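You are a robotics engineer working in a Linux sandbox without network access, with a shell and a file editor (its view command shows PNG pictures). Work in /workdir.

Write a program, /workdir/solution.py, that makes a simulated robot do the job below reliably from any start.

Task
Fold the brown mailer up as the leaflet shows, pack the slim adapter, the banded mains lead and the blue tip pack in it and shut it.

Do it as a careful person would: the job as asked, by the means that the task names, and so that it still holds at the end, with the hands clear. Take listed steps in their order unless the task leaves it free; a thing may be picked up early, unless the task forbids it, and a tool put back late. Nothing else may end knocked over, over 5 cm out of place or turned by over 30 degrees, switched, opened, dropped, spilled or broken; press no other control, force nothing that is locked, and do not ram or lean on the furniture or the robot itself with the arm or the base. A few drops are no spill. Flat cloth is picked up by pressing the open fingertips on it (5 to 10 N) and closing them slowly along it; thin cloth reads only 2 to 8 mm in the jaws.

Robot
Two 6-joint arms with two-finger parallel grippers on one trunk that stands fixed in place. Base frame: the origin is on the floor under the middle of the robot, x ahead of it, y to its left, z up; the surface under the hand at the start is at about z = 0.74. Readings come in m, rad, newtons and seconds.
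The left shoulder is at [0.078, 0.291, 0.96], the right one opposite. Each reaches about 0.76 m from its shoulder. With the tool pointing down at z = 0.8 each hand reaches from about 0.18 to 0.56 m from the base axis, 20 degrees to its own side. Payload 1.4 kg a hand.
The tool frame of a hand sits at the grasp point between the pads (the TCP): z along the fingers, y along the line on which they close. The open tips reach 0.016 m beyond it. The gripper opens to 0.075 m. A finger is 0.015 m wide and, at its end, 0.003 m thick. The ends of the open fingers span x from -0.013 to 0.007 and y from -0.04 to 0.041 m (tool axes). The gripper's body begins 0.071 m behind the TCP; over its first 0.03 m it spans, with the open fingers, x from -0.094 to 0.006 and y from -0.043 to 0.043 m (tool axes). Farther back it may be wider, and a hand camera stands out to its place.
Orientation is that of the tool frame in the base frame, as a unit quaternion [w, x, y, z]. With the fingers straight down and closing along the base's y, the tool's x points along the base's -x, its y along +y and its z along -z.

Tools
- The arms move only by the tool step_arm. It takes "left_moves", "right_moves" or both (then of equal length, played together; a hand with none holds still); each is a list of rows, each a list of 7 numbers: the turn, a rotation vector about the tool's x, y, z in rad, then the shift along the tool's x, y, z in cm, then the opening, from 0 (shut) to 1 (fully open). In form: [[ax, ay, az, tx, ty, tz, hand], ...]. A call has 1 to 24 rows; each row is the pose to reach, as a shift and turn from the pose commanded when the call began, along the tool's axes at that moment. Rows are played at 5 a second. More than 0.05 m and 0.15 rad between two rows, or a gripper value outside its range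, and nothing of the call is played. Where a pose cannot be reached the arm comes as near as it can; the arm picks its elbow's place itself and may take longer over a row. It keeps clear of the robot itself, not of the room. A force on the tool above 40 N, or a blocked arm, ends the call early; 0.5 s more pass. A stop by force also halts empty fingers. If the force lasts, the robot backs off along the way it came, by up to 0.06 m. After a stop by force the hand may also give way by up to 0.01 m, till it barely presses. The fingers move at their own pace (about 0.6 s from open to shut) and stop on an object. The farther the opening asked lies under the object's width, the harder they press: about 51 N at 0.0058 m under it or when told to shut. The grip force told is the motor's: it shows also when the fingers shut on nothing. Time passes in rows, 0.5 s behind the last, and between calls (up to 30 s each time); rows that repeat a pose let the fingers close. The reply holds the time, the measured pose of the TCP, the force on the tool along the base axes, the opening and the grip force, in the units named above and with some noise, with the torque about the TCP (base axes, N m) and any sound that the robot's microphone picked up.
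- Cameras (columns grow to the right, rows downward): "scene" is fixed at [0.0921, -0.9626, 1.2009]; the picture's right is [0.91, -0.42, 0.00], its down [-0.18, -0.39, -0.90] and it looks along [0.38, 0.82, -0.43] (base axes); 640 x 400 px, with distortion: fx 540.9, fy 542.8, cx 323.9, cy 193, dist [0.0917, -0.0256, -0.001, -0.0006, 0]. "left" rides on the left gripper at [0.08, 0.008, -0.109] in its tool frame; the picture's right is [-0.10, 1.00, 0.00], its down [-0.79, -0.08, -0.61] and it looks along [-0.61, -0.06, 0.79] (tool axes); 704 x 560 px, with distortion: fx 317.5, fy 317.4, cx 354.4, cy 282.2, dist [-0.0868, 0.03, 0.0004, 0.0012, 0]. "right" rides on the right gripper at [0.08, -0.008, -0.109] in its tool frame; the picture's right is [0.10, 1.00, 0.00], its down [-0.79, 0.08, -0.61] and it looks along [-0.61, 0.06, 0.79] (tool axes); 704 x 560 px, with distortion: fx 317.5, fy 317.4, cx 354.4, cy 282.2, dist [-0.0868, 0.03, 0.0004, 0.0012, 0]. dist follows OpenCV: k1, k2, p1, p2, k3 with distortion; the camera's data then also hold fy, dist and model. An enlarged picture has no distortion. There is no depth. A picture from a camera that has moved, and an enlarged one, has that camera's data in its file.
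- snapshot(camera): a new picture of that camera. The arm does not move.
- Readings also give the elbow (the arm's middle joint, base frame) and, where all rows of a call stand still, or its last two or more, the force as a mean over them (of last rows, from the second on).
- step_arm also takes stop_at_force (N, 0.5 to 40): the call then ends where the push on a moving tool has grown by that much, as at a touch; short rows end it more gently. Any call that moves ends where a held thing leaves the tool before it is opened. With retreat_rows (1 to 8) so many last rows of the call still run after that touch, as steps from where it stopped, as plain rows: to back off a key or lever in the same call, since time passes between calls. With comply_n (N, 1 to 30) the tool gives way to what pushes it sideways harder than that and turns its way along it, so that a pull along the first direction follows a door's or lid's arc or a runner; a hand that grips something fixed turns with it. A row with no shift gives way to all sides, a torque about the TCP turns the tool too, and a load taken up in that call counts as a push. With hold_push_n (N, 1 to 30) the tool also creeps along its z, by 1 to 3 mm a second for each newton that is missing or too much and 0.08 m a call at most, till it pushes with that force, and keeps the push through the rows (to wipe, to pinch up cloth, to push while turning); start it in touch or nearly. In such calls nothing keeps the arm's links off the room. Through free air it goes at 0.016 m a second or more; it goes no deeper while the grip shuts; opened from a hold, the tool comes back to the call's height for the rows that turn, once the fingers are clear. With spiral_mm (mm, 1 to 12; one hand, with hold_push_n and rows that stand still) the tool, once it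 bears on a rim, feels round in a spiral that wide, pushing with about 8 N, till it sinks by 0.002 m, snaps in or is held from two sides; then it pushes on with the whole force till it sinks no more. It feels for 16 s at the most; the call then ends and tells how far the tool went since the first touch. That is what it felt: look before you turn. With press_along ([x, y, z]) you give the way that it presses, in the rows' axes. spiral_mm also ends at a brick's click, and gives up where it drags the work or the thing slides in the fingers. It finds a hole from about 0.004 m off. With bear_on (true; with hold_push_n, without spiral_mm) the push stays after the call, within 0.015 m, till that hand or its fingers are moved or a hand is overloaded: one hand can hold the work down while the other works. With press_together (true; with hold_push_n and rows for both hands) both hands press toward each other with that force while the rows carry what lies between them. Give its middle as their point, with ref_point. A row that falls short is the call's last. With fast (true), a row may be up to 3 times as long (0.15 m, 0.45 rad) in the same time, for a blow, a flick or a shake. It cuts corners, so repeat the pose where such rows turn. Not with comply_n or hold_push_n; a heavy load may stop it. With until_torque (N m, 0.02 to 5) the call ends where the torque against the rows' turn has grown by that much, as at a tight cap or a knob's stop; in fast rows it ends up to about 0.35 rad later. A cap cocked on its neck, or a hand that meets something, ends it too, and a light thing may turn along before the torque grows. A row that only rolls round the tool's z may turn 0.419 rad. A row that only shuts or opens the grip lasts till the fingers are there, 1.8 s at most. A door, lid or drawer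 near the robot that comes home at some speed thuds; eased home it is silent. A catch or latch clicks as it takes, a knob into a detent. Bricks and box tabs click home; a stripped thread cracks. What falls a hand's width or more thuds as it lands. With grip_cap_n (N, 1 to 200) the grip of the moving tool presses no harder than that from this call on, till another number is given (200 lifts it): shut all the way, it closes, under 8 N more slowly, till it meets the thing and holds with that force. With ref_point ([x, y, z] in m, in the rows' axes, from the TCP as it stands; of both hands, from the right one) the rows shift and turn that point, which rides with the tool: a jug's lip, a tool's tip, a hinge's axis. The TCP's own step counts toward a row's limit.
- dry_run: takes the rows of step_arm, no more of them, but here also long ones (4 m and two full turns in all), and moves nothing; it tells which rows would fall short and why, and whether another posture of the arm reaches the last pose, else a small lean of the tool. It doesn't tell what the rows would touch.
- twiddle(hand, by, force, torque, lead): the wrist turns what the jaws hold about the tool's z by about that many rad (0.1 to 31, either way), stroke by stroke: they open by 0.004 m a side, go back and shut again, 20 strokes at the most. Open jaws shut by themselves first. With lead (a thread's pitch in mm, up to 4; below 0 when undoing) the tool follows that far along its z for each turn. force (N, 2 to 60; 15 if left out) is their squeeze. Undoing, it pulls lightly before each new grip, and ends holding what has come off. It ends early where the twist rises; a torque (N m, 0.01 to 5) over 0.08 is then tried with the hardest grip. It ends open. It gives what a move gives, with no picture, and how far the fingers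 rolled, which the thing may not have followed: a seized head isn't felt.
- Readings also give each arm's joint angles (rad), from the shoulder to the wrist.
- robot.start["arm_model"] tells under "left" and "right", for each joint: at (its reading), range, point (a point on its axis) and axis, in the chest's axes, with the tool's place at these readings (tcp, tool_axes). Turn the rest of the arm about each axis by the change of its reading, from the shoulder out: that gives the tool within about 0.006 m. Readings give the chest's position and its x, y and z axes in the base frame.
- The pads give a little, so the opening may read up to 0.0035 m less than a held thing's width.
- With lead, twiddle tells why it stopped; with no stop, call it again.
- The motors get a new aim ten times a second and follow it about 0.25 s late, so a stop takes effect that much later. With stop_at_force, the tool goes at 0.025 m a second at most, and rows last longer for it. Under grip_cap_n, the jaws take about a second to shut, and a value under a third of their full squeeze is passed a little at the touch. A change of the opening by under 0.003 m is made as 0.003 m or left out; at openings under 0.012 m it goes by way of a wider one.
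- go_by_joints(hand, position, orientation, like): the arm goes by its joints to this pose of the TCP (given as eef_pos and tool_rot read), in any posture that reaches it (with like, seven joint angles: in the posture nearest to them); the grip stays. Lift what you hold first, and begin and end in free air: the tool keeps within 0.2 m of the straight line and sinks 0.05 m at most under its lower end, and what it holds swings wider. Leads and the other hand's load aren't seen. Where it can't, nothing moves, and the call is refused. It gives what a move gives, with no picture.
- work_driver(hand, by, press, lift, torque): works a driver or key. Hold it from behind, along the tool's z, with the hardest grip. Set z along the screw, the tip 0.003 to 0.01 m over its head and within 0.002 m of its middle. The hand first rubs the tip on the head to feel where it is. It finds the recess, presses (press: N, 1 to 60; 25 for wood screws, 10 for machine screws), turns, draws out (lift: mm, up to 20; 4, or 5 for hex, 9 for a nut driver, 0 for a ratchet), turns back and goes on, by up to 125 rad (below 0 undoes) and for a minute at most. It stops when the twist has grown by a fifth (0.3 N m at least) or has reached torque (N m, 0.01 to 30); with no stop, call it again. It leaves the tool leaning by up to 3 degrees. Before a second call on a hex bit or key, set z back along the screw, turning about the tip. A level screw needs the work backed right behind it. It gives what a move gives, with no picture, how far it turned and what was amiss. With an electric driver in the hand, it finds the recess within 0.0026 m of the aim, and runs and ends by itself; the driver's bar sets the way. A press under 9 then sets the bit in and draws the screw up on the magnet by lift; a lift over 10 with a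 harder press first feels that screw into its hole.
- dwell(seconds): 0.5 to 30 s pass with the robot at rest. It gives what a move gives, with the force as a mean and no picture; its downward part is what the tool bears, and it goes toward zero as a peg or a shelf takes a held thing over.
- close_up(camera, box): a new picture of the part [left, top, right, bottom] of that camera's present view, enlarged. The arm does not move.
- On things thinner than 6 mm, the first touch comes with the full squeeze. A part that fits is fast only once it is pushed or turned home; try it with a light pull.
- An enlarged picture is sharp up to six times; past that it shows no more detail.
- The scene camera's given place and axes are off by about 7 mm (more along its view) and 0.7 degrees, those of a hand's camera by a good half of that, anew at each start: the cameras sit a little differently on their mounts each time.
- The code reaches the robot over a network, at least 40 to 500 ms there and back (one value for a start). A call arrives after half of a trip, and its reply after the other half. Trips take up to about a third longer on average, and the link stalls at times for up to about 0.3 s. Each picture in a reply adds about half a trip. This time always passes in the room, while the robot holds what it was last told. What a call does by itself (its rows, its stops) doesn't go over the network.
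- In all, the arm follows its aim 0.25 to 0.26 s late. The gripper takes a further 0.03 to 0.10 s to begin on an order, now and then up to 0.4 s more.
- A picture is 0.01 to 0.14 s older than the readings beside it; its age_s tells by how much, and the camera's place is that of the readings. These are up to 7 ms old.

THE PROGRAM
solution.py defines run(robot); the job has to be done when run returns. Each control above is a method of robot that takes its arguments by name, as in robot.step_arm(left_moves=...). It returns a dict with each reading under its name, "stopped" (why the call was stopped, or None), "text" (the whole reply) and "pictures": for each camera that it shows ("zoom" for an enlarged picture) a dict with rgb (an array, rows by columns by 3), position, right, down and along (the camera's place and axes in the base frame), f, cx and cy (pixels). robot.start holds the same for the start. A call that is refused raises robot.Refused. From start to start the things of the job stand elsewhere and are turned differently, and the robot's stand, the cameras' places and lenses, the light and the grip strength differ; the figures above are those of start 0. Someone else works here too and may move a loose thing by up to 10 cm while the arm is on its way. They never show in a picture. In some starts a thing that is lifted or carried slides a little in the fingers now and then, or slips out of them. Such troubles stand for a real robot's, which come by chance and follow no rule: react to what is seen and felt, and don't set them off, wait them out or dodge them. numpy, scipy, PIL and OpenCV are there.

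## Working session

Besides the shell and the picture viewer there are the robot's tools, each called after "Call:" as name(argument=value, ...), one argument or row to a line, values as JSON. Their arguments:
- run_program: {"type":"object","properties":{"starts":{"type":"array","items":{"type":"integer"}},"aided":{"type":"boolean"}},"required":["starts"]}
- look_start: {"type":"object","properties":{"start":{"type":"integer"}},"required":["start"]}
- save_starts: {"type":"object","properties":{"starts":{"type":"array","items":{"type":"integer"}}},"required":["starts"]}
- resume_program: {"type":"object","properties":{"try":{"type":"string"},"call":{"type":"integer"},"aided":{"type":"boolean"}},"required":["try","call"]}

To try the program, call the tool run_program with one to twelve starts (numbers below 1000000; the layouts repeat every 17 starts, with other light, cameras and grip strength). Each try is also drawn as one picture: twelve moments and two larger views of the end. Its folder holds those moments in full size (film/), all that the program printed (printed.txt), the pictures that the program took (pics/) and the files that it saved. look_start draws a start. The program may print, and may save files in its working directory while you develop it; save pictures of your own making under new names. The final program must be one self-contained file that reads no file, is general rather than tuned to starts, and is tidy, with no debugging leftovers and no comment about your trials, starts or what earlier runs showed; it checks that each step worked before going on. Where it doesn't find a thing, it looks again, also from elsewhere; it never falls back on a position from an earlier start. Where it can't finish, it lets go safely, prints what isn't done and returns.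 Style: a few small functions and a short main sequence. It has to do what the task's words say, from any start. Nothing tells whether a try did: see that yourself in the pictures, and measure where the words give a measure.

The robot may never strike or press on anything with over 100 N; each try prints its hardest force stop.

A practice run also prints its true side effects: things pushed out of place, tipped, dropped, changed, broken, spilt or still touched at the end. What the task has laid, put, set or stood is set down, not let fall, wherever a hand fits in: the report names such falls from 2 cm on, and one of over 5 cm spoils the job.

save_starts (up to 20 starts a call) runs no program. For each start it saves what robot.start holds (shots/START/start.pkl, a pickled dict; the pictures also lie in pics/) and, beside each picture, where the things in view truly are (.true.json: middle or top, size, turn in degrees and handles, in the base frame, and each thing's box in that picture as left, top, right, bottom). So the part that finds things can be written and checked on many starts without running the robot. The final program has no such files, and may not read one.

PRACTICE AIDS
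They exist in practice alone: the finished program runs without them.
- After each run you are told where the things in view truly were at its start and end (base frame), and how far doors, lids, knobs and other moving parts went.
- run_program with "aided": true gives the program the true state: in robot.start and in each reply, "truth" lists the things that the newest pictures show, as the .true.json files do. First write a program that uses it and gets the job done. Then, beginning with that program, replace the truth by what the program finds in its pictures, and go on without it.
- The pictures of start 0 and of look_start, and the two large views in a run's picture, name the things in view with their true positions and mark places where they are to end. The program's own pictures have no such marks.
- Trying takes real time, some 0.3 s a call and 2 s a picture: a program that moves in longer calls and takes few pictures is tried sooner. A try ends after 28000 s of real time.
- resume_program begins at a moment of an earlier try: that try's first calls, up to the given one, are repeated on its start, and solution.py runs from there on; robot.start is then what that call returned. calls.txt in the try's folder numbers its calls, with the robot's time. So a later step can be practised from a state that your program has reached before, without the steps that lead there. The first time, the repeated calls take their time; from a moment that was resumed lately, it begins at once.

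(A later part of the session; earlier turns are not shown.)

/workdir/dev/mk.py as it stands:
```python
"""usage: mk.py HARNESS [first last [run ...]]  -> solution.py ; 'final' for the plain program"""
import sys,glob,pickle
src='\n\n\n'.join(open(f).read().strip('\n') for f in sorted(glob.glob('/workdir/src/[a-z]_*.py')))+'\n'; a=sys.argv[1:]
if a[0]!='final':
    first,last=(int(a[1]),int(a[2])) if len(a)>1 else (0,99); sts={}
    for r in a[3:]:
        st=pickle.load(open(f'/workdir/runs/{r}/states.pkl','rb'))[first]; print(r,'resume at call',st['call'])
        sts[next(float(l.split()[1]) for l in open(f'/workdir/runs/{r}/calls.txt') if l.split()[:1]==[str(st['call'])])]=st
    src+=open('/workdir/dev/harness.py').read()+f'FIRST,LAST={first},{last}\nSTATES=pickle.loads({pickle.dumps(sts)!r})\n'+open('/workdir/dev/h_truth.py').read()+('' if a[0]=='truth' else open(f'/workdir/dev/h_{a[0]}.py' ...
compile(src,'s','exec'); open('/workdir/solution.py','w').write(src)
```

Call:
run_program(
  starts=[34,35,36,37,38,39,40,41],
)

```text
start 34: the program ran to its end; ended at 1033 s after 629 calls; force stops 1, the hardest at 40 N; side effects: none; picture: runs/136_start34/film.png
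truly, at the start (base frame, m): brown mailer middle [0.366, -0.027, 0.741], turned -78.0 degrees; slim adapter middle [0.411, 0.278, 0.753], turned -7.0 degrees; brown mailer inside top [0.37, -0.026, 0.743], turned -78.0 degrees; banded mains lead middle [0.544, 0.354, 0.749], turned -165.0 degrees; blue tip pack middle [0.369, -0.336, 0.749], turned -59.0 degrees; brown mailer left inner wall middle [0.321, 0.18, 0.741], turned to 0.0 degrees (shut 90.0, open 0.0); brown mailer right front ear middle [0.299, -0.173, 0.741], turned to -0.0 degrees (shut 90.0, open 0.0); brown mailer left wall top middle [0.328, 0.144, 0.741], turned to 0.0 degrees (shut 90.0, open 0.0); brown mailer front wall middle [0.27, -0.047, 0.741], turned to 0.0 degrees (shut 90.0, open 0.0); brown mailer right outer wall middle [0.395, -0.161, 0.741], turned to 0.0 degrees (shut 90.0, open 0.0); brown mailer left outer wall middle [0.336, 0.108, 0.741], turned to 0.0 degrees (shut 90.0, open 0.0); brown mailer right wall top middle [0.403, -0.197, 0.741], turned to 0.0 degrees (shut 90.0, open 0.0); brown mailer left back ear middle [0.433, 0.12, 0.741], turned to 0.0 degrees (shut 90.0, open 0.0); brown mailer right inner wall middle [0.411, -0.233, 0.741], turned to 0.0 degrees (shut 90.0, open 0.0); brown mailer left front ear middle [0.244, 0.079, 0.741], turned to -0.0 degrees (shut 90.0, open 0.0); brown mailer right back ear middle [0.488, -0.132, 0.741], turned to 0.0 degrees (shut 90.0, open 0.0)
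truly, at the end (base frame, m): brown mailer middle [0.381, 0.033, 0.741], turned -91.0 degrees; slim adapter middle [0.386, 0.078, 0.756], turned -1.0 degrees; brown mailer inside top [0.385, 0.033, 0.743], turned -91.0 degrees; banded mains lead middle [0.519, 0.406, 0.749], turned 173.0 degrees; blue tip pack middle [0.38, -0.504, 0.749], turned -92.0 degrees; brown mailer right lid wing middle [0.445, -0.086, 0.873], turned to -1.1 degrees (shut 90.0, open 0.0); brown mailer right wall top middle [0.379, -0.067, 0.81], turned to 85.9 degrees (shut 90.0, open 0.0); brown mailer left lid wing middle [0.449, 0.149, 0.873], turned to 0.1 degrees (shut 90.0, open 0.0); brown mailer left wall top middle [0.383, 0.133, 0.81], turned to 89.2 degrees (shut 90.0, open 0.0); brown mailer right front ear middle [0.343, -0.066, 0.775], turned to 89.6 degrees (shut 90.0, open 0.0); brown mailer right outer wall middle [0.379, -0.071, 0.776], turned to 89.6 degrees (shut 90.0, open 0.0); brown mailer right inner wall middle [0.379, -0.063, 0.776], turned to 93.5 degrees (shut 90.0, open 0.0); brown mailer tuck flap middle [0.449, 0.031, 0.965], turned to -0.5 degrees (shut 90.0, open 0.0); brown mailer left outer wall middle [0.383, 0.136, 0.776], turned to 89.6 degrees (shut 90.0, open 0.0); brown mailer lid middle [0.447, 0.032, 0.872], turned to -1.2 degrees (shut 90.0, open 0.0); brown mailer left inner wall middle [0.383, 0.129, 0.776], turned to 90.2 degrees (shut 90.0, open 0.0)
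truly, parts that move: brown mailer left inner wall turns from 90 (shut) to 0 (open) degrees: 0 at the start, 0 to 108.4 on the way, 90.2 at the end; brown mailer right front ear turns from 90 (shut) to 0 (open) degrees: -0 at the start, -75.9 to 161 on the way, 89.6 at the end; brown mailer left wall top turns from 90 (shut) to 0 (open) degrees: 0 at the start, -0.4 to 99.4 on the way, 89.2 at the end; brown mailer front wall turns from 90 (shut) to 0 (open) degrees: 0 at the start, 0 to 160.7 on the way, 89.4 at the end; brown mailer right outer wall turns from 90 (shut) to 0 (open) degrees: 0 at the start, -0.1 to 90.4 on the way, 89.6 at the end; brown mailer left outer wall turns from 90 (shut) to 0 (open) degrees: 0 at the start, -0.1 to 90.4 on the way, 89.6 at the end; brown mailer right wall top turns from 90 (shut) to 0 (open) degrees: 0 at the start, -1.3 to 96.1 on the way, 85.9 at the end; brown mailer left back ear turns from 90 (shut) to 0 (open) degrees: 0 at the start, 0 to 172 on the way, 89.6 at the end
prise_back_ear: stopped in row 4 (left hand): the force on the tool passed its limit at 40 N (the readings are from after the stop); the commanded pose is now the measured one
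pack: an arm fell short
pack: an arm fell short
pack: an arm fell short
pack: an arm fell short
pack: an arm fell short
pack: an arm fell short
pack: an arm fell short
Stopped because could not pack the banded mains lead. The mailer is not packed, not shut.

start 35: the program ran to its end; ended at 918 s after 540 calls; force stops 0; side effects: none; picture: runs/136_start35/film.png
truly, at the start (base frame, m): brown mailer middle [0.286, -0.053, 0.741], turned -58.0 degrees; slim adapter middle [0.378, 0.418, 0.753], turned -177.0 degrees; brown mailer inside top [0.29, -0.05, 0.743], turned -58.0 degrees; banded mains lead middle [0.322, 0.277, 0.749], turned -10.0 degrees; blue tip pack middle [0.323, -0.346, 0.749], turned -148.0 degrees; brown mailer back wall middle [0.37, 0.0, 0.741], turned to -0.0 degrees (shut 90.0, open 0.0); brown mailer right outer wall middle [0.359, -0.169, 0.741], turned to 0.0 degrees (shut 90.0, open 0.0); brown mailer right back ear middle [0.437, -0.11, 0.741], turned to 0.0 degrees (shut 90.0, open 0.0); brown mailer front wall middle [0.204, -0.105, 0.741], turned to 0.0 degrees (shut 90.0, open 0.0); brown mailer right wall top middle [0.379, -0.201, 0.741], turned to 0.0 degrees (shut 90.0, open 0.0); brown mailer right front ear middle [0.273, -0.213, 0.741], turned to -0.0 degrees (shut 90.0, open 0.0); brown mailer left back ear middle [0.3, 0.108, 0.741], turned to 0.0 degrees (shut 90.0, open 0.0); brown mailer right inner wall middle [0.399, -0.232, 0.741], turned to 0.0 degrees (shut 90.0, open 0.0); brown mailer left outer wall middle [0.213, 0.064, 0.741], turned to 0.0 degrees (shut 90.0, open 0.0); brown mailer lid middle [0.451, 0.051, 0.741], turned to -0.0 degrees (shut 90.0, open 0.0); brown mailer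 left lid wing middle [0.389, 0.151, 0.741], turned to 0.0 degrees (shut 90.0, open 0.0)
truly, at the end (base frame, m): brown mailer right wall top middle [0.369, -0.024, 0.81], turned to 88.3 degrees (shut 90.0, open 0.0); brown mailer left wall top middle [0.371, 0.177, 0.81], turned to 86.0 degrees (shut 90.0, open 0.0); brown mailer right front ear middle [0.334, -0.023, 0.775], turned to 89.6 degrees (shut 90.0, open 0.0); brown mailer right outer wall middle [0.369, -0.027, 0.776], turned to 89.6 degrees (shut 90.0, open 0.0); brown mailer right lid wing middle [0.37, -0.013, 0.782], turned to 94.2 degrees (shut 90.0, open 0.0); brown mailer right inner wall middle [0.369, -0.02, 0.776], turned to 91.1 degrees (shut 90.0, open 0.0); brown mailer left front ear middle [0.336, 0.177, 0.775], turned to 89.6 degrees (shut 90.0, open 0.0); brown mailer left outer wall middle [0.371, 0.18, 0.776], turned to 89.6 degrees (shut 90.0, open 0.0); brown mailer left lid wing middle [0.372, 0.167, 0.782], turned to 94.0 degrees (shut 90.0, open 0.0); brown mailer left inner wall middle [0.371, 0.173, 0.776], turned to 93.4 degrees (shut 90.0, open 0.0); brown mailer lid middle [0.371, 0.077, 0.807], turned to 91.2 degrees (shut 90.0, open 0.0); brown mailer front wall middle [0.306, 0.077, 0.775], turned to 89.3 degrees (shut 90.0, open 0.0); brown mailer tuck flap middle [0.309, 0.077, 0.774], turned to 88.4 degrees (shut 90.0, open 0.0); brown mailer back wall middle [0.434, 0.076, 0.776], turned to 90.9 degrees (shut 90.0, open 0.0); tape measure middle [0.395, 0.525, 0.773], turned -20.0 degrees; sticky notes middle [0.59, 0.39, 0.765], turned -104.0 degrees
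truly, parts that move: brown mailer back wall turns from 90 (shut) to 0 (open) degrees: -0 at the start, -0.1 to 91.1 on the way, 90.9 at the end; brown mailer right outer wall turns from 90 (shut) to 0 (open) degrees: 0 at the start, -0.1 to 90.4 on the way, 89.6 at the end; brown mailer right back ear turns from 90 (shut) to 0 (open) degrees: 0 at the start, 0 to 172 on the way, 89.6 at the end; brown mailer front wall turns from 90 (shut) to 0 (open) degrees: 0 at the start, 0 to 160.3 on the way, 89.3 at the end; brown mailer right wall top turns from 90 (shut) to 0 (open) degrees: 0 at the start, -1 to 99.3 on the way, 88.3 at the end; brown mailer right front ear turns from 90 (shut) to 0 (open) degrees: -0 at the start, -73.6 to 160.2 on the way, 89.6 at the end; brown mailer left back ear turns from 90 (shut) to 0 (open) degrees: 0 at the start, -0.1 to 172 on the way, 89.6 at the end; brown mailer right inner wall turns from 90 (shut) to 0 (open) degrees: 0 at the start, 0 to 109.9 on the way, 91.1 at the end
The mailer is folded, packed and shut.

start 36: the program ran to its end; ended at 1009 s after 491 calls; force stops 0; side effects: none; picture: runs/136_start36/film.png
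truly, at the start (base frame, m): brown mailer middle [0.336, -0.009, 0.741], turned -95.0 degrees; slim adapter middle [0.247, 0.276, 0.753], turned 60.0 degrees; brown mailer inside top [0.339, -0.01, 0.743], turned -95.0 degrees; banded mains lead middle [0.398, 0.32, 0.749], turned 82.0 degrees; blue tip pack middle [0.345, -0.441, 0.749], turned 60.0 degrees; brown mailer left inner wall middle [0.354, 0.201, 0.741], turned to 0.0 degrees (shut 90.0, open 0.0); brown mailer left wall top middle [0.351, 0.165, 0.741], turned to 0.0 degrees (shut 90.0, open 0.0); brown mailer left outer wall middle [0.347, 0.128, 0.741], turned to 0.0 degrees (shut 90.0, open 0.0); brown mailer right outer wall middle [0.324, -0.146, 0.741], turned to 0.0 degrees (shut 90.0, open 0.0); brown mailer left front ear middle [0.25, 0.127, 0.741], turned to -0.0 degrees (shut 90.0, open 0.0); brown mailer right wall top middle [0.32, -0.184, 0.741], turned to 0.0 degrees (shut 90.0, open 0.0); brown mailer right front ear middle [0.228, -0.129, 0.741], turned to -0.0 degrees (shut 90.0, open 0.0); brown mailer right inner wall middle [0.317, -0.22, 0.741], turned to 0.0 degrees (shut 90.0, open 0.0); brown mailer left back ear middle [0.443, 0.11, 0.741], turned to 0.0 degrees (shut 90.0, open 0.0); brown mailer right back ear middle [0.421, -0.146, 0.741], turned to 0.0 degrees (shut 90.0, open 0.0); brown mailer front wall middle [0.238, -0.001, 0.741], turned to 0.0 degrees (shut 90.0, open 0.0)
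truly, at the end (base frame, m): brown mailer right wall top middle [0.367, -0.028, 0.81], turned to 89.7 degrees (shut 90.0, open 0.0); brown mailer left wall top middle [0.365, 0.173, 0.809], turned to 91.5 degrees (shut 90.0, open 0.0); brown mailer right front ear middle [0.332, -0.028, 0.775], turned to 89.6 degrees (shut 90.0, open 0.0); brown mailer right lid wing middle [0.368, -0.018, 0.782], turned to 94.6 degrees (shut 90.0, open 0.0); brown mailer right outer wall middle [0.367, -0.031, 0.776], turned to 89.6 degrees (shut 90.0, open 0.0); brown mailer right inner wall middle [0.367, -0.024, 0.776], turned to 89.7 degrees (shut 90.0, open 0.0); brown mailer left front ear middle [0.33, 0.172, 0.775], turned to 89.6 degrees (shut 90.0, open 0.0); brown mailer left outer wall middle [0.365, 0.176, 0.776], turned to 89.6 degrees (shut 90.0, open 0.0); brown mailer left lid wing middle [0.366, 0.162, 0.782], turned to 94.3 degrees (shut 90.0, open 0.0); brown mailer left inner wall middle [0.365, 0.169, 0.776], turned to 87.9 degrees (shut 90.0, open 0.0); brown mailer lid middle [0.367, 0.072, 0.807], turned to 91.3 degrees (shut 90.0, open 0.0); brown mailer front wall middle [0.302, 0.072, 0.775], turned to 89.3 degrees (shut 90.0, open 0.0); brown mailer tuck flap middle [0.305, 0.072, 0.774], turned to 88.3 degrees (shut 90.0, open 0.0); brown mailer back wall middle [0.43, 0.073, 0.776], turned to 90.8 degrees (shut 90.0, open 0.0); tape measure middle [0.395, 0.525, 0.773], turned -20.0 degrees; sticky notes middle [0.59, 0.39, 0.765], turned -104.0 degrees
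truly, parts that move: brown mailer left inner wall turns from 90 (shut) to 0 (open) degrees: 0 at the start, 0 to 101.2 on the way, 87.9 at the end; brown mailer left wall top turns from 90 (shut) to 0 (open) degrees: 0 at the start, -1.5 to 99.1 on the way, 91.5 at the end; brown mailer left outer wall turns from 90 (shut) to 0 (open) degrees: 0 at the start, -0.1 to 90.4 on the way, 89.6 at the end; brown mailer right outer wall turns from 90 (shut) to 0 (open) degrees: 0 at the start, -0.1 to 90.4 on the way, 89.6 at the end; brown mailer left front ear turns from 90 (shut) to 0 (open) degrees: -0 at the start, -70.1 to 163.4 on the way, 89.6 at the end; brown mailer right wall top turns from 90 (shut) to 0 (open) degrees: 0 at the start, -0.8 to 99.4 on the way, 89.7 at the end; brown mailer right front ear turns from 90 (shut) to 0 (open) degrees: -0 at the start, -70.1 to 163.8 on the way, 89.6 at the end; brown mailer right inner wall turns from 90 (shut) to 0 (open) degrees: 0 at the start, 0 to 109.1 on the way, 89.7 at the end
The mailer is folded, packed and shut.

start 37: the program ran to its end; ended at 874 s after 516 calls; force stops 0; side effects: none; picture: runs/136_start37/film.png
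truly, at the start (base frame, m): brown mailer middle [0.364, 0.133, 0.741], turned -55.0 degrees; slim adapter middle [0.296, 0.535, 0.753], turned -3.0 degrees; brown mailer inside top [0.368, 0.135, 0.743], turned -55.0 degrees; banded mains lead middle [0.319, 0.426, 0.749], turned 30.0 degrees; blue tip pack middle [0.304, -0.165, 0.749], turned 117.0 degrees; brown mailer front wall middle [0.284, 0.077, 0.741], turned to 0.0 degrees (shut 90.0, open 0.0); brown mailer left back ear middle [0.371, 0.294, 0.741], turned to 0.0 degrees (shut 90.0, open 0.0); brown mailer right front ear middle [0.358, -0.028, 0.741], turned to -0.0 degrees (shut 90.0, open 0.0); brown mailer left lid wing middle [0.458, 0.34, 0.741], turned to 0.0 degrees (shut 90.0, open 0.0); brown mailer left inner wall middle [0.244, 0.307, 0.741], turned to 0.0 degrees (shut 90.0, open 0.0); brown mailer left wall top middle [0.265, 0.276, 0.741], turned to 0.0 degrees (shut 90.0, open 0.0); brown mailer left front ear middle [0.212, 0.183, 0.741], turned to -0.0 degrees (shut 90.0, open 0.0); brown mailer left outer wall middle [0.286, 0.246, 0.741], turned to 0.0 degrees (shut 90.0, open 0.0); brown mailer right outer wall middle [0.443, 0.02, 0.741], turned to 0.0 degrees (shut 90.0, open 0.0); brown mailer right wall top middle [0.464, -0.011, 0.741], turned to 0.0 degrees (shut 90.0, open 0.0); tape measure middle [0.395, 0.625, 0.773], turned -20.0 degrees
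truly, at the end (base frame, m): brown mailer right wall top middle [0.359, -0.027, 0.809], turned to 92.0 degrees (shut 90.0, open 0.0); brown mailer left wall top middle [0.368, 0.173, 0.809], turned to 91.1 degrees (shut 90.0, open 0.0); brown mailer right front ear middle [0.323, -0.025, 0.775], turned to 89.6 degrees (shut 90.0, open 0.0); brown mailer right outer wall middle [0.359, -0.03, 0.776], turned to 89.6 degrees (shut 90.0, open 0.0); brown mailer right lid wing middle [0.36, -0.017, 0.782], turned to 94.3 degrees (shut 90.0, open 0.0); brown mailer left front ear middle [0.333, 0.175, 0.775], turned to 89.6 degrees (shut 90.0, open 0.0); brown mailer right inner wall middle [0.359, -0.023, 0.776], turned to 87.4 degrees (shut 90.0, open 0.0); brown mailer left outer wall middle [0.369, 0.177, 0.776], turned to 89.6 degrees (shut 90.0, open 0.0); brown mailer left lid wing middle [0.368, 0.164, 0.782], turned to 93.4 degrees (shut 90.0, open 0.0); brown mailer left inner wall middle [0.368, 0.17, 0.776], turned to 88.2 degrees (shut 90.0, open 0.0); brown mailer lid middle [0.364, 0.073, 0.807], turned to 91.1 degrees (shut 90.0, open 0.0); brown mailer front wall middle [0.299, 0.076, 0.775], turned to 89.3 degrees (shut 90.0, open 0.0); brown mailer tuck flap middle [0.302, 0.076, 0.774], turned to 88.5 degrees (shut 90.0, open 0.0); brown mailer back wall middle [0.427, 0.07, 0.776], turned to 91.0 degrees (shut 90.0, open 0.0); leaflet middle [0.582, -0.33, 0.873], turned -99.0 degrees; sticky notes middle [0.59, 0.49, 0.765], turned -104.0 degrees
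truly, parts that move: brown mailer front wall turns from 90 (shut) to 0 (open) degrees: 0 at the start, 0 to 161.1 on the way, 89.3 at the end; brown mailer left back ear turns from 90 (shut) to 0 (open) degrees: 0 at the start, -0.1 to 172 on the way, 89.6 at the end; brown mailer right front ear turns from 90 (shut) to 0 (open) degrees: -0 at the start, -77.2 to 163.4 on the way, 89.6 at the end; brown mailer left lid wing turns from 90 (shut) to 0 (open) degrees: 0 at the start, 0 to 172 on the way, 93.4 at the end; brown mailer left inner wall turns from 90 (shut) to 0 (open) degrees: 0 at the start, 0 to 106.1 on the way, 88.2 at the end; brown mailer left wall top turns from 90 (shut) to 0 (open) degrees: 0 at the start, -0.4 to 99.5 on the way, 91.1 at the end; brown mailer left front ear turns from 90 (shut) to 0 (open) degrees: -0 at the start, -77.2 to 162.1 on the way, 89.6 at the end; brown mailer left outer wall turns from 90 (shut) to 0 (open) degrees: 0 at the start, -0.1 to 90.4 on the way, 89.6 at the end
The mailer is folded, packed and shut.

start 38: the program ran to its end; ended at 844 s after 529 calls; force stops 0; side effects: none; picture: runs/136_start38/film.png
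truly, at the start (base frame, m): brown mailer middle [0.407, -0.023, 0.741], turned -67.0 degrees; slim adapter middle [0.328, 0.297, 0.753], turned 65.0 degrees; brown mailer inside top [0.411, -0.021, 0.743], turned -67.0 degrees; banded mains lead middle [0.545, 0.308, 0.749], turned -49.0 degrees; blue tip pack middle [0.474, -0.341, 0.749], turned -38.0 degrees; brown mailer left inner wall middle [0.325, 0.173, 0.741], turned to 0.0 degrees (shut 90.0, open 0.0); brown mailer left wall top middle [0.339, 0.139, 0.741], turned to 0.0 degrees (shut 90.0, open 0.0); brown mailer left outer wall middle [0.354, 0.104, 0.741], turned to 0.0 degrees (shut 90.0, open 0.0); brown mailer left back ear middle [0.446, 0.133, 0.741], turned to 0.0 degrees (shut 90.0, open 0.0); brown mailer front wall middle [0.317, -0.06, 0.741], turned to 0.0 degrees (shut 90.0, open 0.0); brown mailer right front ear middle [0.367, -0.179, 0.741], turned to -0.0 degrees (shut 90.0, open 0.0); brown mailer left lid wing middle [0.542, 0.161, 0.741], turned to 0.0 degrees (shut 90.0, open 0.0); brown mailer left front ear middle [0.268, 0.059, 0.741], turned to -0.0 degrees (shut 90.0, open 0.0); brown mailer right outer wall middle [0.46, -0.15, 0.741], turned to 0.0 degrees (shut 90.0, open 0.0); brown mailer back wall middle [0.497, 0.015, 0.741], turned to -0.0 degrees (shut 90.0, open 0.0); brown mailer right wall top middle [0.474, -0.184, 0.741], turned to 0.0 degrees (shut 90.0, open 0.0)
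truly, at the end (base frame, m): brown mailer right wall top middle [0.378, -0.087, 0.81], turned to 88.7 degrees (shut 90.0, open 0.0); brown mailer left wall top middle [0.373, 0.113, 0.809], turned to 92.2 degrees (shut 90.0, open 0.0); brown mailer right front ear middle [0.342, -0.088, 0.775], turned to 89.6 degrees (shut 90.0, open 0.0); brown mailer right outer wall middle [0.378, -0.09, 0.776], turned to 89.6 degrees (shut 90.0, open 0.0); brown mailer right lid wing middle [0.378, -0.077, 0.782], turned to 94.6 degrees (shut 90.0, open 0.0); brown mailer right inner wall middle [0.378, -0.083, 0.776], turned to 90.7 degrees (shut 90.0, open 0.0); brown mailer left front ear middle [0.338, 0.113, 0.775], turned to 89.6 degrees (shut 90.0, open 0.0); brown mailer left outer wall middle [0.373, 0.117, 0.776], turned to 89.6 degrees (shut 90.0, open 0.0); brown mailer left lid wing middle [0.374, 0.103, 0.782], turned to 94.7 degrees (shut 90.0, open 0.0); brown mailer left inner wall middle [0.373, 0.11, 0.776], turned to 87.2 degrees (shut 90.0, open 0.0); brown mailer lid middle [0.376, 0.013, 0.807], turned to 91.2 degrees (shut 90.0, open 0.0); brown mailer front wall middle [0.311, 0.012, 0.775], turned to 89.3 degrees (shut 90.0, open 0.0); brown mailer tuck flap middle [0.314, 0.012, 0.774], turned to 88.4 degrees (shut 90.0, open 0.0); brown mailer back wall middle [0.439, 0.015, 0.776], turned to 90.9 degrees (shut 90.0, open 0.0); leaflet middle [0.711, -0.356, 0.873], turned -82.0 degrees
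truly, parts that move: brown mailer left inner wall turns from 90 (shut) to 0 (open) degrees: 0 at the start, 0 to 107.1 on the way, 87.2 at the end; brown mailer left wall top turns from 90 (shut) to 0 (open) degrees: 0 at the start, -1.3 to 99.4 on the way, 92.2 at the end; brown mailer left outer wall turns from 90 (shut) to 0 (open) degrees: 0 at the start, -0.1 to 90.4 on the way, 89.6 at the end; brown mailer left back ear turns from 90 (shut) to 0 (open) degrees: 0 at the start, 0 to 172 on the way, 89.6 at the end; brown mailer front wall turns from 90 (shut) to 0 (open) degrees: 0 at the start, 0 to 161 on the way, 89.3 at the end; brown mailer right front ear turns from 90 (shut) to 0 (open) degrees: -0 at the start, -76.8 to 161 on the way, 89.6 at the end; brown mailer left lid wing turns from 90 (shut) to 0 (open) degrees: 0 at the start, 0 to 172 on the way, 94.7 at the end; brown mailer left front ear turns from 90 (shut) to 0 (open) degrees: -0 at the start, -76.8 to 162.5 on the way, 89.6 at the end
The mailer is folded, packed and shut.

start 39: the program ran to its end; ended at 962 s after 544 calls; force stops 0; side effects: none; picture: runs/136_start39/film.png
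truly, at the start (base frame, m): brown mailer middle [0.426, -0.01, 0.741], turned -45.0 degrees; slim adapter middle [0.343, 0.263, 0.753], turned -17.0 degrees; brown mailer inside top [0.429, -0.007, 0.743], turned -45.0 degrees; banded mains lead middle [0.522, 0.371, 0.749], turned 173.0 degrees; blue tip pack middle [0.39, -0.286, 0.749], turned 1.0 degrees; brown mailer front wall middle [0.356, -0.079, 0.741], turned to 0.0 degrees (shut 90.0, open 0.0); brown mailer left inner wall middle [0.277, 0.141, 0.741], turned to 0.0 degrees (shut 90.0, open 0.0); brown mailer left back ear middle [0.404, 0.15, 0.741], turned to 0.0 degrees (shut 90.0, open 0.0); brown mailer left wall top middle [0.303, 0.115, 0.741], turned to 0.0 degrees (shut 90.0, open 0.0); brown mailer left front ear middle [0.266, 0.014, 0.741], turned to -0.0 degrees (shut 90.0, open 0.0); brown mailer left outer wall middle [0.329, 0.088, 0.741], turned to 0.0 degrees (shut 90.0, open 0.0); brown mailer right front ear middle [0.447, -0.17, 0.741], turned to -0.0 degrees (shut 90.0, open 0.0); brown mailer left lid wing middle [0.482, 0.211, 0.741], turned to 0.0 degrees (shut 90.0, open 0.0); brown mailer right outer wall middle [0.522, -0.108, 0.741], turned to 0.0 degrees (shut 90.0, open 0.0); brown mailer back wall middle [0.496, 0.059, 0.741], turned to -0.0 degrees (shut 90.0, open 0.0); brown mailer right wall top middle [0.549, -0.134, 0.741], turned to 0.0 degrees (shut 90.0, open 0.0)
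truly, at the end (base frame, m): brown mailer right wall top middle [0.398, -0.113, 0.81], turned to 89.1 degrees (shut 90.0, open 0.0); brown mailer left wall top middle [0.403, 0.087, 0.81], turned to 86.0 degrees (shut 90.0, open 0.0); brown mailer right front ear middle [0.362, -0.112, 0.775], turned to 89.6 degrees (shut 90.0, open 0.0); brown mailer right outer wall middle [0.398, -0.116, 0.776], turned to 89.6 degrees (shut 90.0, open 0.0); brown mailer right lid wing middle [0.399, -0.103, 0.782], turned to 94.3 degrees (shut 90.0, open 0.0); brown mailer right inner wall middle [0.398, -0.109, 0.776], turned to 90.3 degrees (shut 90.0, open 0.0); brown mailer left front ear middle [0.367, 0.088, 0.775], turned to 89.6 degrees (shut 90.0, open 0.0); brown mailer left outer wall middle [0.403, 0.091, 0.776], turned to 89.6 degrees (shut 90.0, open 0.0); brown mailer left lid wing middle [0.404, 0.077, 0.782], turned to 94.3 degrees (shut 90.0, open 0.0); brown mailer left inner wall middle [0.403, 0.084, 0.776], turned to 93.4 degrees (shut 90.0, open 0.0); brown mailer lid middle [0.401, -0.013, 0.807], turned to 91.5 degrees (shut 90.0, open 0.0); brown mailer front wall middle [0.336, -0.011, 0.775], turned to 89.3 degrees (shut 90.0, open 0.0); brown mailer tuck flap middle [0.339, -0.011, 0.774], turned to 88.1 degrees (shut 90.0, open 0.0); brown mailer back wall middle [0.464, -0.014, 0.776], turned to 90.6 degrees (shut 90.0, open 0.0); tape measure middle [0.495, 0.525, 0.773], turned -20.0 degrees; sticky notes middle [0.69, 0.39, 0.765], turned -104.0 degrees
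truly, parts that move: brown mailer front wall turns from 90 (shut) to 0 (open) degrees: 0 at the start, 0 to 161.1 on the way, 89.3 at the end; brown mailer left inner wall turns from 90 (shut) to 0 (open) degrees: 0 at the start, 0 to 109.9 on the way, 93.4 at the end; brown mailer left back ear turns from 90 (shut) to 0 (open) degrees: 0 at the start, -0.1 to 172 on the way, 89.6 at the end; brown mailer left wall top turns from 90 (shut) to 0 (open) degrees: 0 at the start, -1.2 to 98.4 on the way, 86 at the end; brown mailer left front ear turns from 90 (shut) to 0 (open) degrees: -0 at the start, -77.1 to 161.8 on the way, 89.6 at the end; brown mailer left outer wall turns from 90 (shut) to 0 (open) degrees: 0 at the start, -0.1 to 90.4 on the way, 89.6 at the end; brown mailer right front ear turns from 90 (shut) to 0 (open) degrees: -0 at the start, -77.1 to 161.7 on the way, 89.6 at the end; brown mailer left lid wing turns from 90 (shut) to 0 (open) degrees: 0 at the start, 0 to 172 on the way, 94.3 at the end
fold_side: an arm fell short
The mailer is folded, packed and shut.

start 40: the program ran to its end; ended at 812 s after 510 calls; force stops 0; side effects: none; picture: runs/136_start40/film.png
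truly, at the start (base frame, m): brown mailer middle [0.293, 0.021, 0.741], turned -98.0 degrees; slim adapter middle [0.328, 0.338, 0.753], turned -179.0 degrees; brown mailer inside top [0.297, 0.02, 0.743], turned -98.0 degrees; banded mains lead middle [0.469, 0.285, 0.749], turned -68.0 degrees; blue tip pack middle [0.294, -0.35, 0.749], turned -120.0 degrees; brown mailer left wall top middle [0.318, 0.194, 0.741], turned to 0.0 degrees (shut 90.0, open 0.0); brown mailer left outer wall middle [0.313, 0.157, 0.741], turned to 0.0 degrees (shut 90.0, open 0.0); brown mailer left inner wall middle [0.323, 0.23, 0.741], turned to 0.0 degrees (shut 90.0, open 0.0); brown mailer left back ear middle [0.407, 0.135, 0.741], turned to 0.0 degrees (shut 90.0, open 0.0); brown mailer right outer wall middle [0.274, -0.115, 0.741], turned to 0.0 degrees (shut 90.0, open 0.0); brown mailer left front ear middle [0.216, 0.162, 0.741], turned to -0.0 degrees (shut 90.0, open 0.0); brown mailer right front ear middle [0.18, -0.093, 0.741], turned to -0.0 degrees (shut 90.0, open 0.0); brown mailer right wall top middle [0.269, -0.152, 0.741], turned to 0.0 degrees (shut 90.0, open 0.0); brown mailer front wall middle [0.197, 0.035, 0.741], turned to 0.0 degrees (shut 90.0, open 0.0); brown mailer right back ear middle [0.371, -0.12, 0.741], turned to 0.0 degrees (shut 90.0, open 0.0); brown mailer left lid wing middle [0.503, 0.11, 0.741], turned to 0.0 degrees (shut 90.0, open 0.0)
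truly, at the end (base frame, m): brown mailer right wall top middle [0.359, -0.05, 0.81], turned to 86.2 degrees (shut 90.0, open 0.0); brown mailer left wall top middle [0.372, 0.15, 0.81], turned to 88.4 degrees (shut 90.0, open 0.0); brown mailer right front ear middle [0.324, -0.048, 0.775], turned to 89.6 degrees (shut 90.0, open 0.0); brown mailer right outer wall middle [0.359, -0.054, 0.776], turned to 89.6 degrees (shut 90.0, open 0.0); brown mailer right lid wing middle [0.36, -0.041, 0.782], turned to 92.7 degrees (shut 90.0, open 0.0); brown mailer right inner wall middle [0.359, -0.047, 0.776], turned to 93.1 degrees (shut 90.0, open 0.0); brown mailer left front ear middle [0.337, 0.152, 0.775], turned to 89.6 degrees (shut 90.0, open 0.0); brown mailer left outer wall middle [0.373, 0.153, 0.776], turned to 89.6 degrees (shut 90.0, open 0.0); brown mailer left lid wing middle [0.372, 0.14, 0.782], turned to 92.7 degrees (shut 90.0, open 0.0); brown mailer left inner wall middle [0.372, 0.146, 0.776], turned to 91.0 degrees (shut 90.0, open 0.0); brown mailer lid middle [0.366, 0.05, 0.807], turned to 91.1 degrees (shut 90.0, open 0.0); brown mailer front wall middle [0.302, 0.054, 0.775], turned to 89.3 degrees (shut 90.0, open 0.0); brown mailer tuck flap middle [0.305, 0.054, 0.774], turned to 88.5 degrees (shut 90.0, open 0.0); brown mailer back wall middle [0.429, 0.045, 0.776], turned to 91.0 degrees (shut 90.0, open 0.0); tape measure middle [0.395, 0.525, 0.773], turned -20.0 degrees; sticky notes middle [0.59, 0.39, 0.765], turned -104.0 degrees
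truly, parts that move: brown mailer left wall top turns from 90 (shut) to 0 (open) degrees: 0 at the start, -1.3 to 99.5 on the way, 88.4 at the end; brown mailer left outer wall turns from 90 (shut) to 0 (open) degrees: 0 at the start, -0.1 to 90.4 on the way, 89.6 at the end; brown mailer left inner wall turns from 90 (shut) to 0 (open) degrees: 0 at the start, 0 to 107 on the way, 91 at the end; brown mailer left back ear turns from 90 (shut) to 0 (open) degrees: 0 at the start, 0 to 172 on the way, 89.6 at the end; brown mailer right outer wall turns from 90 (shut) to 0 (open) degrees: 0 at the start, -0.1 to 90.4 on the way, 89.6 at the end; brown mailer left front ear turns from 90 (shut) to 0 (open) degrees: -0 at the start, -74.9 to 162.4 on the way, 89.6 at the end; brown mailer right front ear turns from 90 (shut) to 0 (open) degrees: -0 at the start, -74.9 to 162.4 on the way, 89.6 at the end; brown mailer right wall top turns from 90 (shut) to 0 (open) degrees: 0 at the start, -0.7 to 96.7 on the way, 86.2 at the end
The mailer is folded, packed and shut.

start 41: the program ran to its end; ended at 1047 s after 505 calls; force stops 0; side effects: none; picture: runs/136_start41/film.png
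truly, at the start (base frame, m): brown mailer middle [0.348, -0.08, 0.741], turned -88.0 degrees; slim adapter middle [0.368, 0.275, 0.753], turned -109.0 degrees; brown mailer inside top [0.352, -0.08, 0.743], turned -88.0 degrees; banded mains lead middle [0.486, 0.251, 0.749], turned 69.0 degrees; blue tip pack middle [0.344, -0.424, 0.749], turned -116.0 degrees; brown mailer left inner wall middle [0.341, 0.132, 0.741], turned to 0.0 degrees (shut 90.0, open 0.0); brown mailer right outer wall middle [0.352, -0.217, 0.741], turned to 0.0 degrees (shut 90.0, open 0.0); brown mailer left wall top middle [0.342, 0.095, 0.741], turned to 0.0 degrees (shut 90.0, open 0.0); brown mailer right wall top middle [0.353, -0.254, 0.741], turned to 0.0 degrees (shut 90.0, open 0.0); brown mailer left outer wall middle [0.343, 0.058, 0.741], turned to 0.0 degrees (shut 90.0, open 0.0); brown mailer right front ear middle [0.255, -0.212, 0.741], turned to -0.0 degrees (shut 90.0, open 0.0); brown mailer left front ear middle [0.247, 0.046, 0.741], turned to -0.0 degrees (shut 90.0, open 0.0); brown mailer right back ear middle [0.449, -0.205, 0.741], turned to 0.0 degrees (shut 90.0, open 0.0); brown mailer right inner wall middle [0.355, -0.291, 0.741], turned to 0.0 degrees (shut 90.0, open 0.0); brown mailer front wall middle [0.25, -0.083, 0.741], turned to 0.0 degrees (shut 90.0, open 0.0); brown mailer left back ear middle [0.44, 0.052, 0.741], turned to 0.0 degrees (shut 90.0, open 0.0)
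truly, at the end (base frame, m): brown mailer right wall top middle [0.406, -0.105, 0.81], turned to 88.2 degrees (shut 90.0, open 0.0); brown mailer left wall top middle [0.405, 0.096, 0.809], turned to 91.5 degrees (shut 90.0, open 0.0); brown mailer right front ear middle [0.37, -0.105, 0.775], turned to 89.6 degrees (shut 90.0, open 0.0); brown mailer left front ear middle [0.369, 0.096, 0.775], turned to 89.6 degrees (shut 90.0, open 0.0); brown mailer right outer wall middle [0.406, -0.108, 0.776], turned to 89.6 degrees (shut 90.0, open 0.0); brown mailer right lid wing middle [0.406, -0.094, 0.782], turned to 95.0 degrees (shut 90.0, open 0.0); brown mailer right inner wall middle [0.406, -0.101, 0.776], turned to 91.2 degrees (shut 90.0, open 0.0); brown mailer left outer wall middle [0.405, 0.099, 0.776], turned to 89.6 degrees (shut 90.0, open 0.0); brown mailer left lid wing middle [0.406, 0.085, 0.782], turned to 95.0 degrees (shut 90.0, open 0.0); brown mailer left inner wall middle [0.405, 0.092, 0.776], turned to 87.9 degrees (shut 90.0, open 0.0); brown mailer lid middle [0.406, -0.004, 0.807], turned to 91.5 degrees (shut 90.0, open 0.0); brown mailer front wall middle [0.341, -0.005, 0.775], turned to 89.3 degrees (shut 90.0, open 0.0); brown mailer tuck flap middle [0.344, -0.005, 0.774], turned to 88.1 degrees (shut 90.0, open 0.0); brown mailer back wall middle [0.469, -0.004, 0.776], turned to 90.6 degrees (shut 90.0, open 0.0); sticky notes middle [0.59, 0.34, 0.765], turned -104.0 degrees; tape measure middle [0.395, 0.475, 0.773], turned -20.0 degrees
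truly, parts that move: brown mailer left inner wall turns from 90 (shut) to 0 (open) degrees: 0 at the start, 0 to 103.6 on the way, 87.9 at the end; brown mailer right outer wall turns from 90 (shut) to 0 (open) degrees: 0 at the start, -0.2 to 90.4 on the way, 89.6 at the end; brown mailer left wall top turns from 90 (shut) to 0 (open) degrees: 0 at the start, -1.1 to 98.5 on the way, 91.5 at the end; brown mailer right wall top turns from 90 (shut) to 0 (open) degrees: 0 at the start, 0 to 99 on the way, 88.2 at the end; brown mailer left outer wall turns from 90 (shut) to 0 (open) degrees: 0 at the start, -0.1 to 90.4 on the way, 89.6 at the end; brown mailer right front ear turns from 90 (shut) to 0 (open) degrees: -0 at the start, -77.3 to 160.9 on the way, 89.6 at the end; brown mailer left front ear turns from 90 (shut) to 0 (open) degrees: -0 at the start, -77.3 to 161.6 on the way, 89.6 at the end; brown mailer right back ear turns from 90 (shut) to 0 (open) degrees: 0 at the start, 0 to 172 on the way, 89.6 at the end
The mailer is folded, packed and shut.
```

```bash
cd /workdir; sed -n '1,3p' runs/136_start34/calls.txt | cut -c1-300; grep -n -i "short\|reach" runs/136_start34/calls.txt | cut -c1-400 | head -20; sed -n '455,500p' runs/136_start34/calls.txt | cut -c1-200; ls runs/136_start34 runs/136_start34/pics | head -20
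```

```text
1 1.6 s step_arm
2 1.8 s snapshot
3 2.0 s snapshot
455 730.4 s snapshot
456 732.0 s step_arm
457 735.3 s step_arm
458 736.3 s step_arm
459 740.8 s step_arm
460 743.1 s step_arm
461 744.5 s step_arm
462 746.6 s step_arm
463 746.7 s snapshot
464 748.7 s step_arm
465 750.1 s step_arm
466 750.4 s snapshot
467 750.7 s snapshot
468 753.2 s step_arm
469 755.4 s step_arm
470 755.6 s snapshot
471 756.9 s step_arm
472 757.0 s snapshot
473 759.7 s step_arm
474 761.8 s step_arm
475 761.9 s snapshot
476 763.9 s step_arm
477 764.1 s snapshot
478 766.1 s step_arm
479 766.2 s snapshot
480 767.7 s step_arm
481 770.7 s step_arm
482 772.0 s step_arm
483 776.1 s step_arm
484 780.2 s step_arm
485 782.4 s step_arm
486 784.7 s step_arm
487 786.4 s step_arm
488 788.6 s step_arm
489 788.8 s snapshot
490 790.6 s step_arm
491 791.7 s step_arm
492 793.1 s step_arm
493 794.8 s step_arm
494 796.2 s step_arm
495 798.2 s step_arm
496 800.2 s step_arm
497 800.4 s snapshot
498 802.4 s step_arm
499 802.5 s snapshot
500 804.6 s step_arm
runs/136_start34:
calls.txt
film
film.png
pics
printed.txt
solution.py

runs/136_start34/pics:
000_left.json
000_left.png
000_right.json
000_right.png
000_scene.json
000_scene.png
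002_left.json
002_left.png
003_right.json
003_right.png
008_left.json
```

View /workdir/runs/136_start34/film.png

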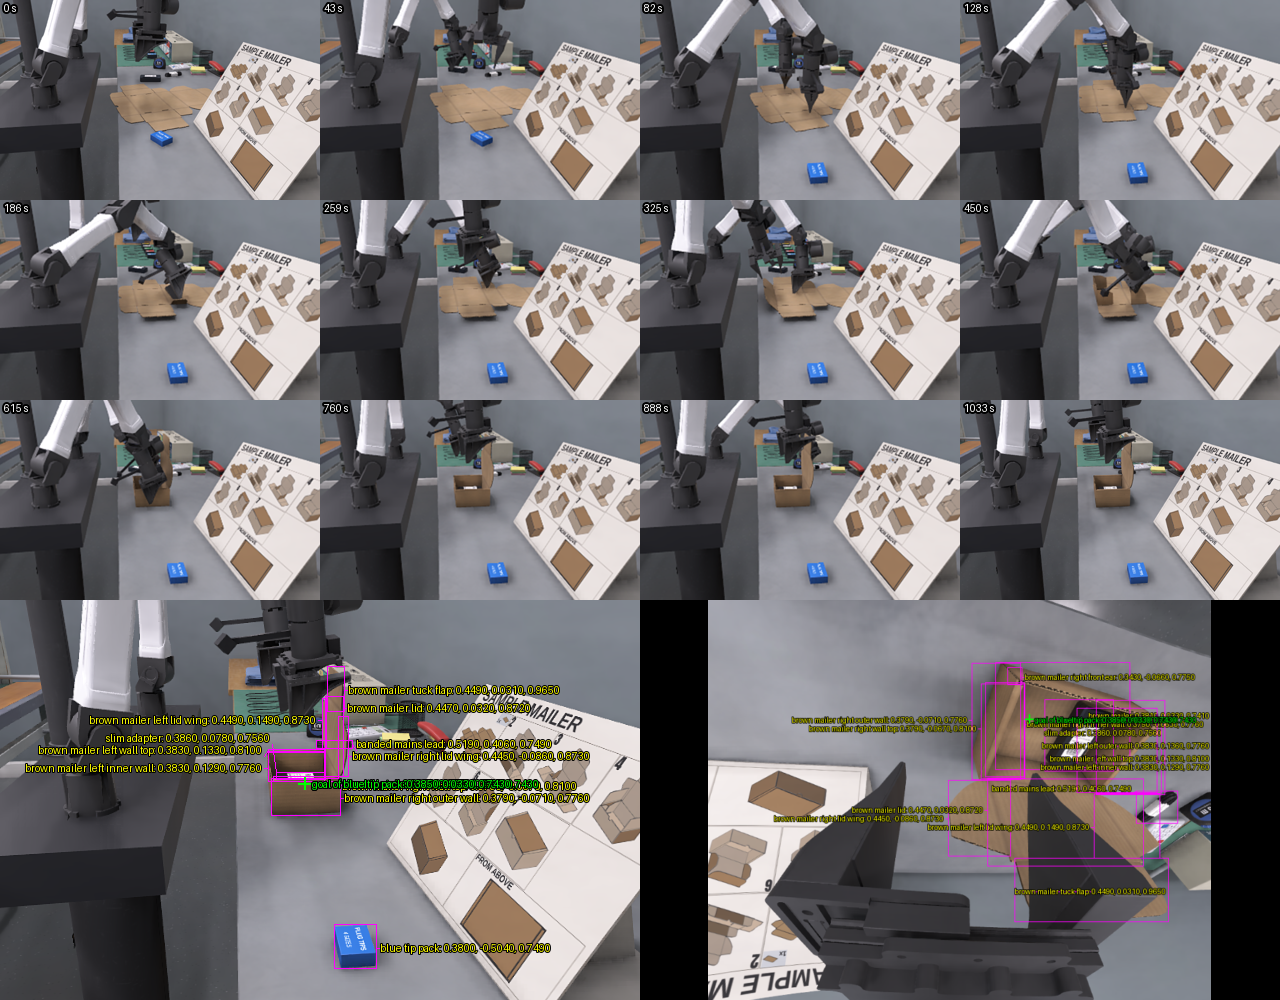

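```bash
cd /workdir; cp solution.py dev/final_v136.py; python3 dev/mk.py truth 0 18
```

```text
(no output)
```

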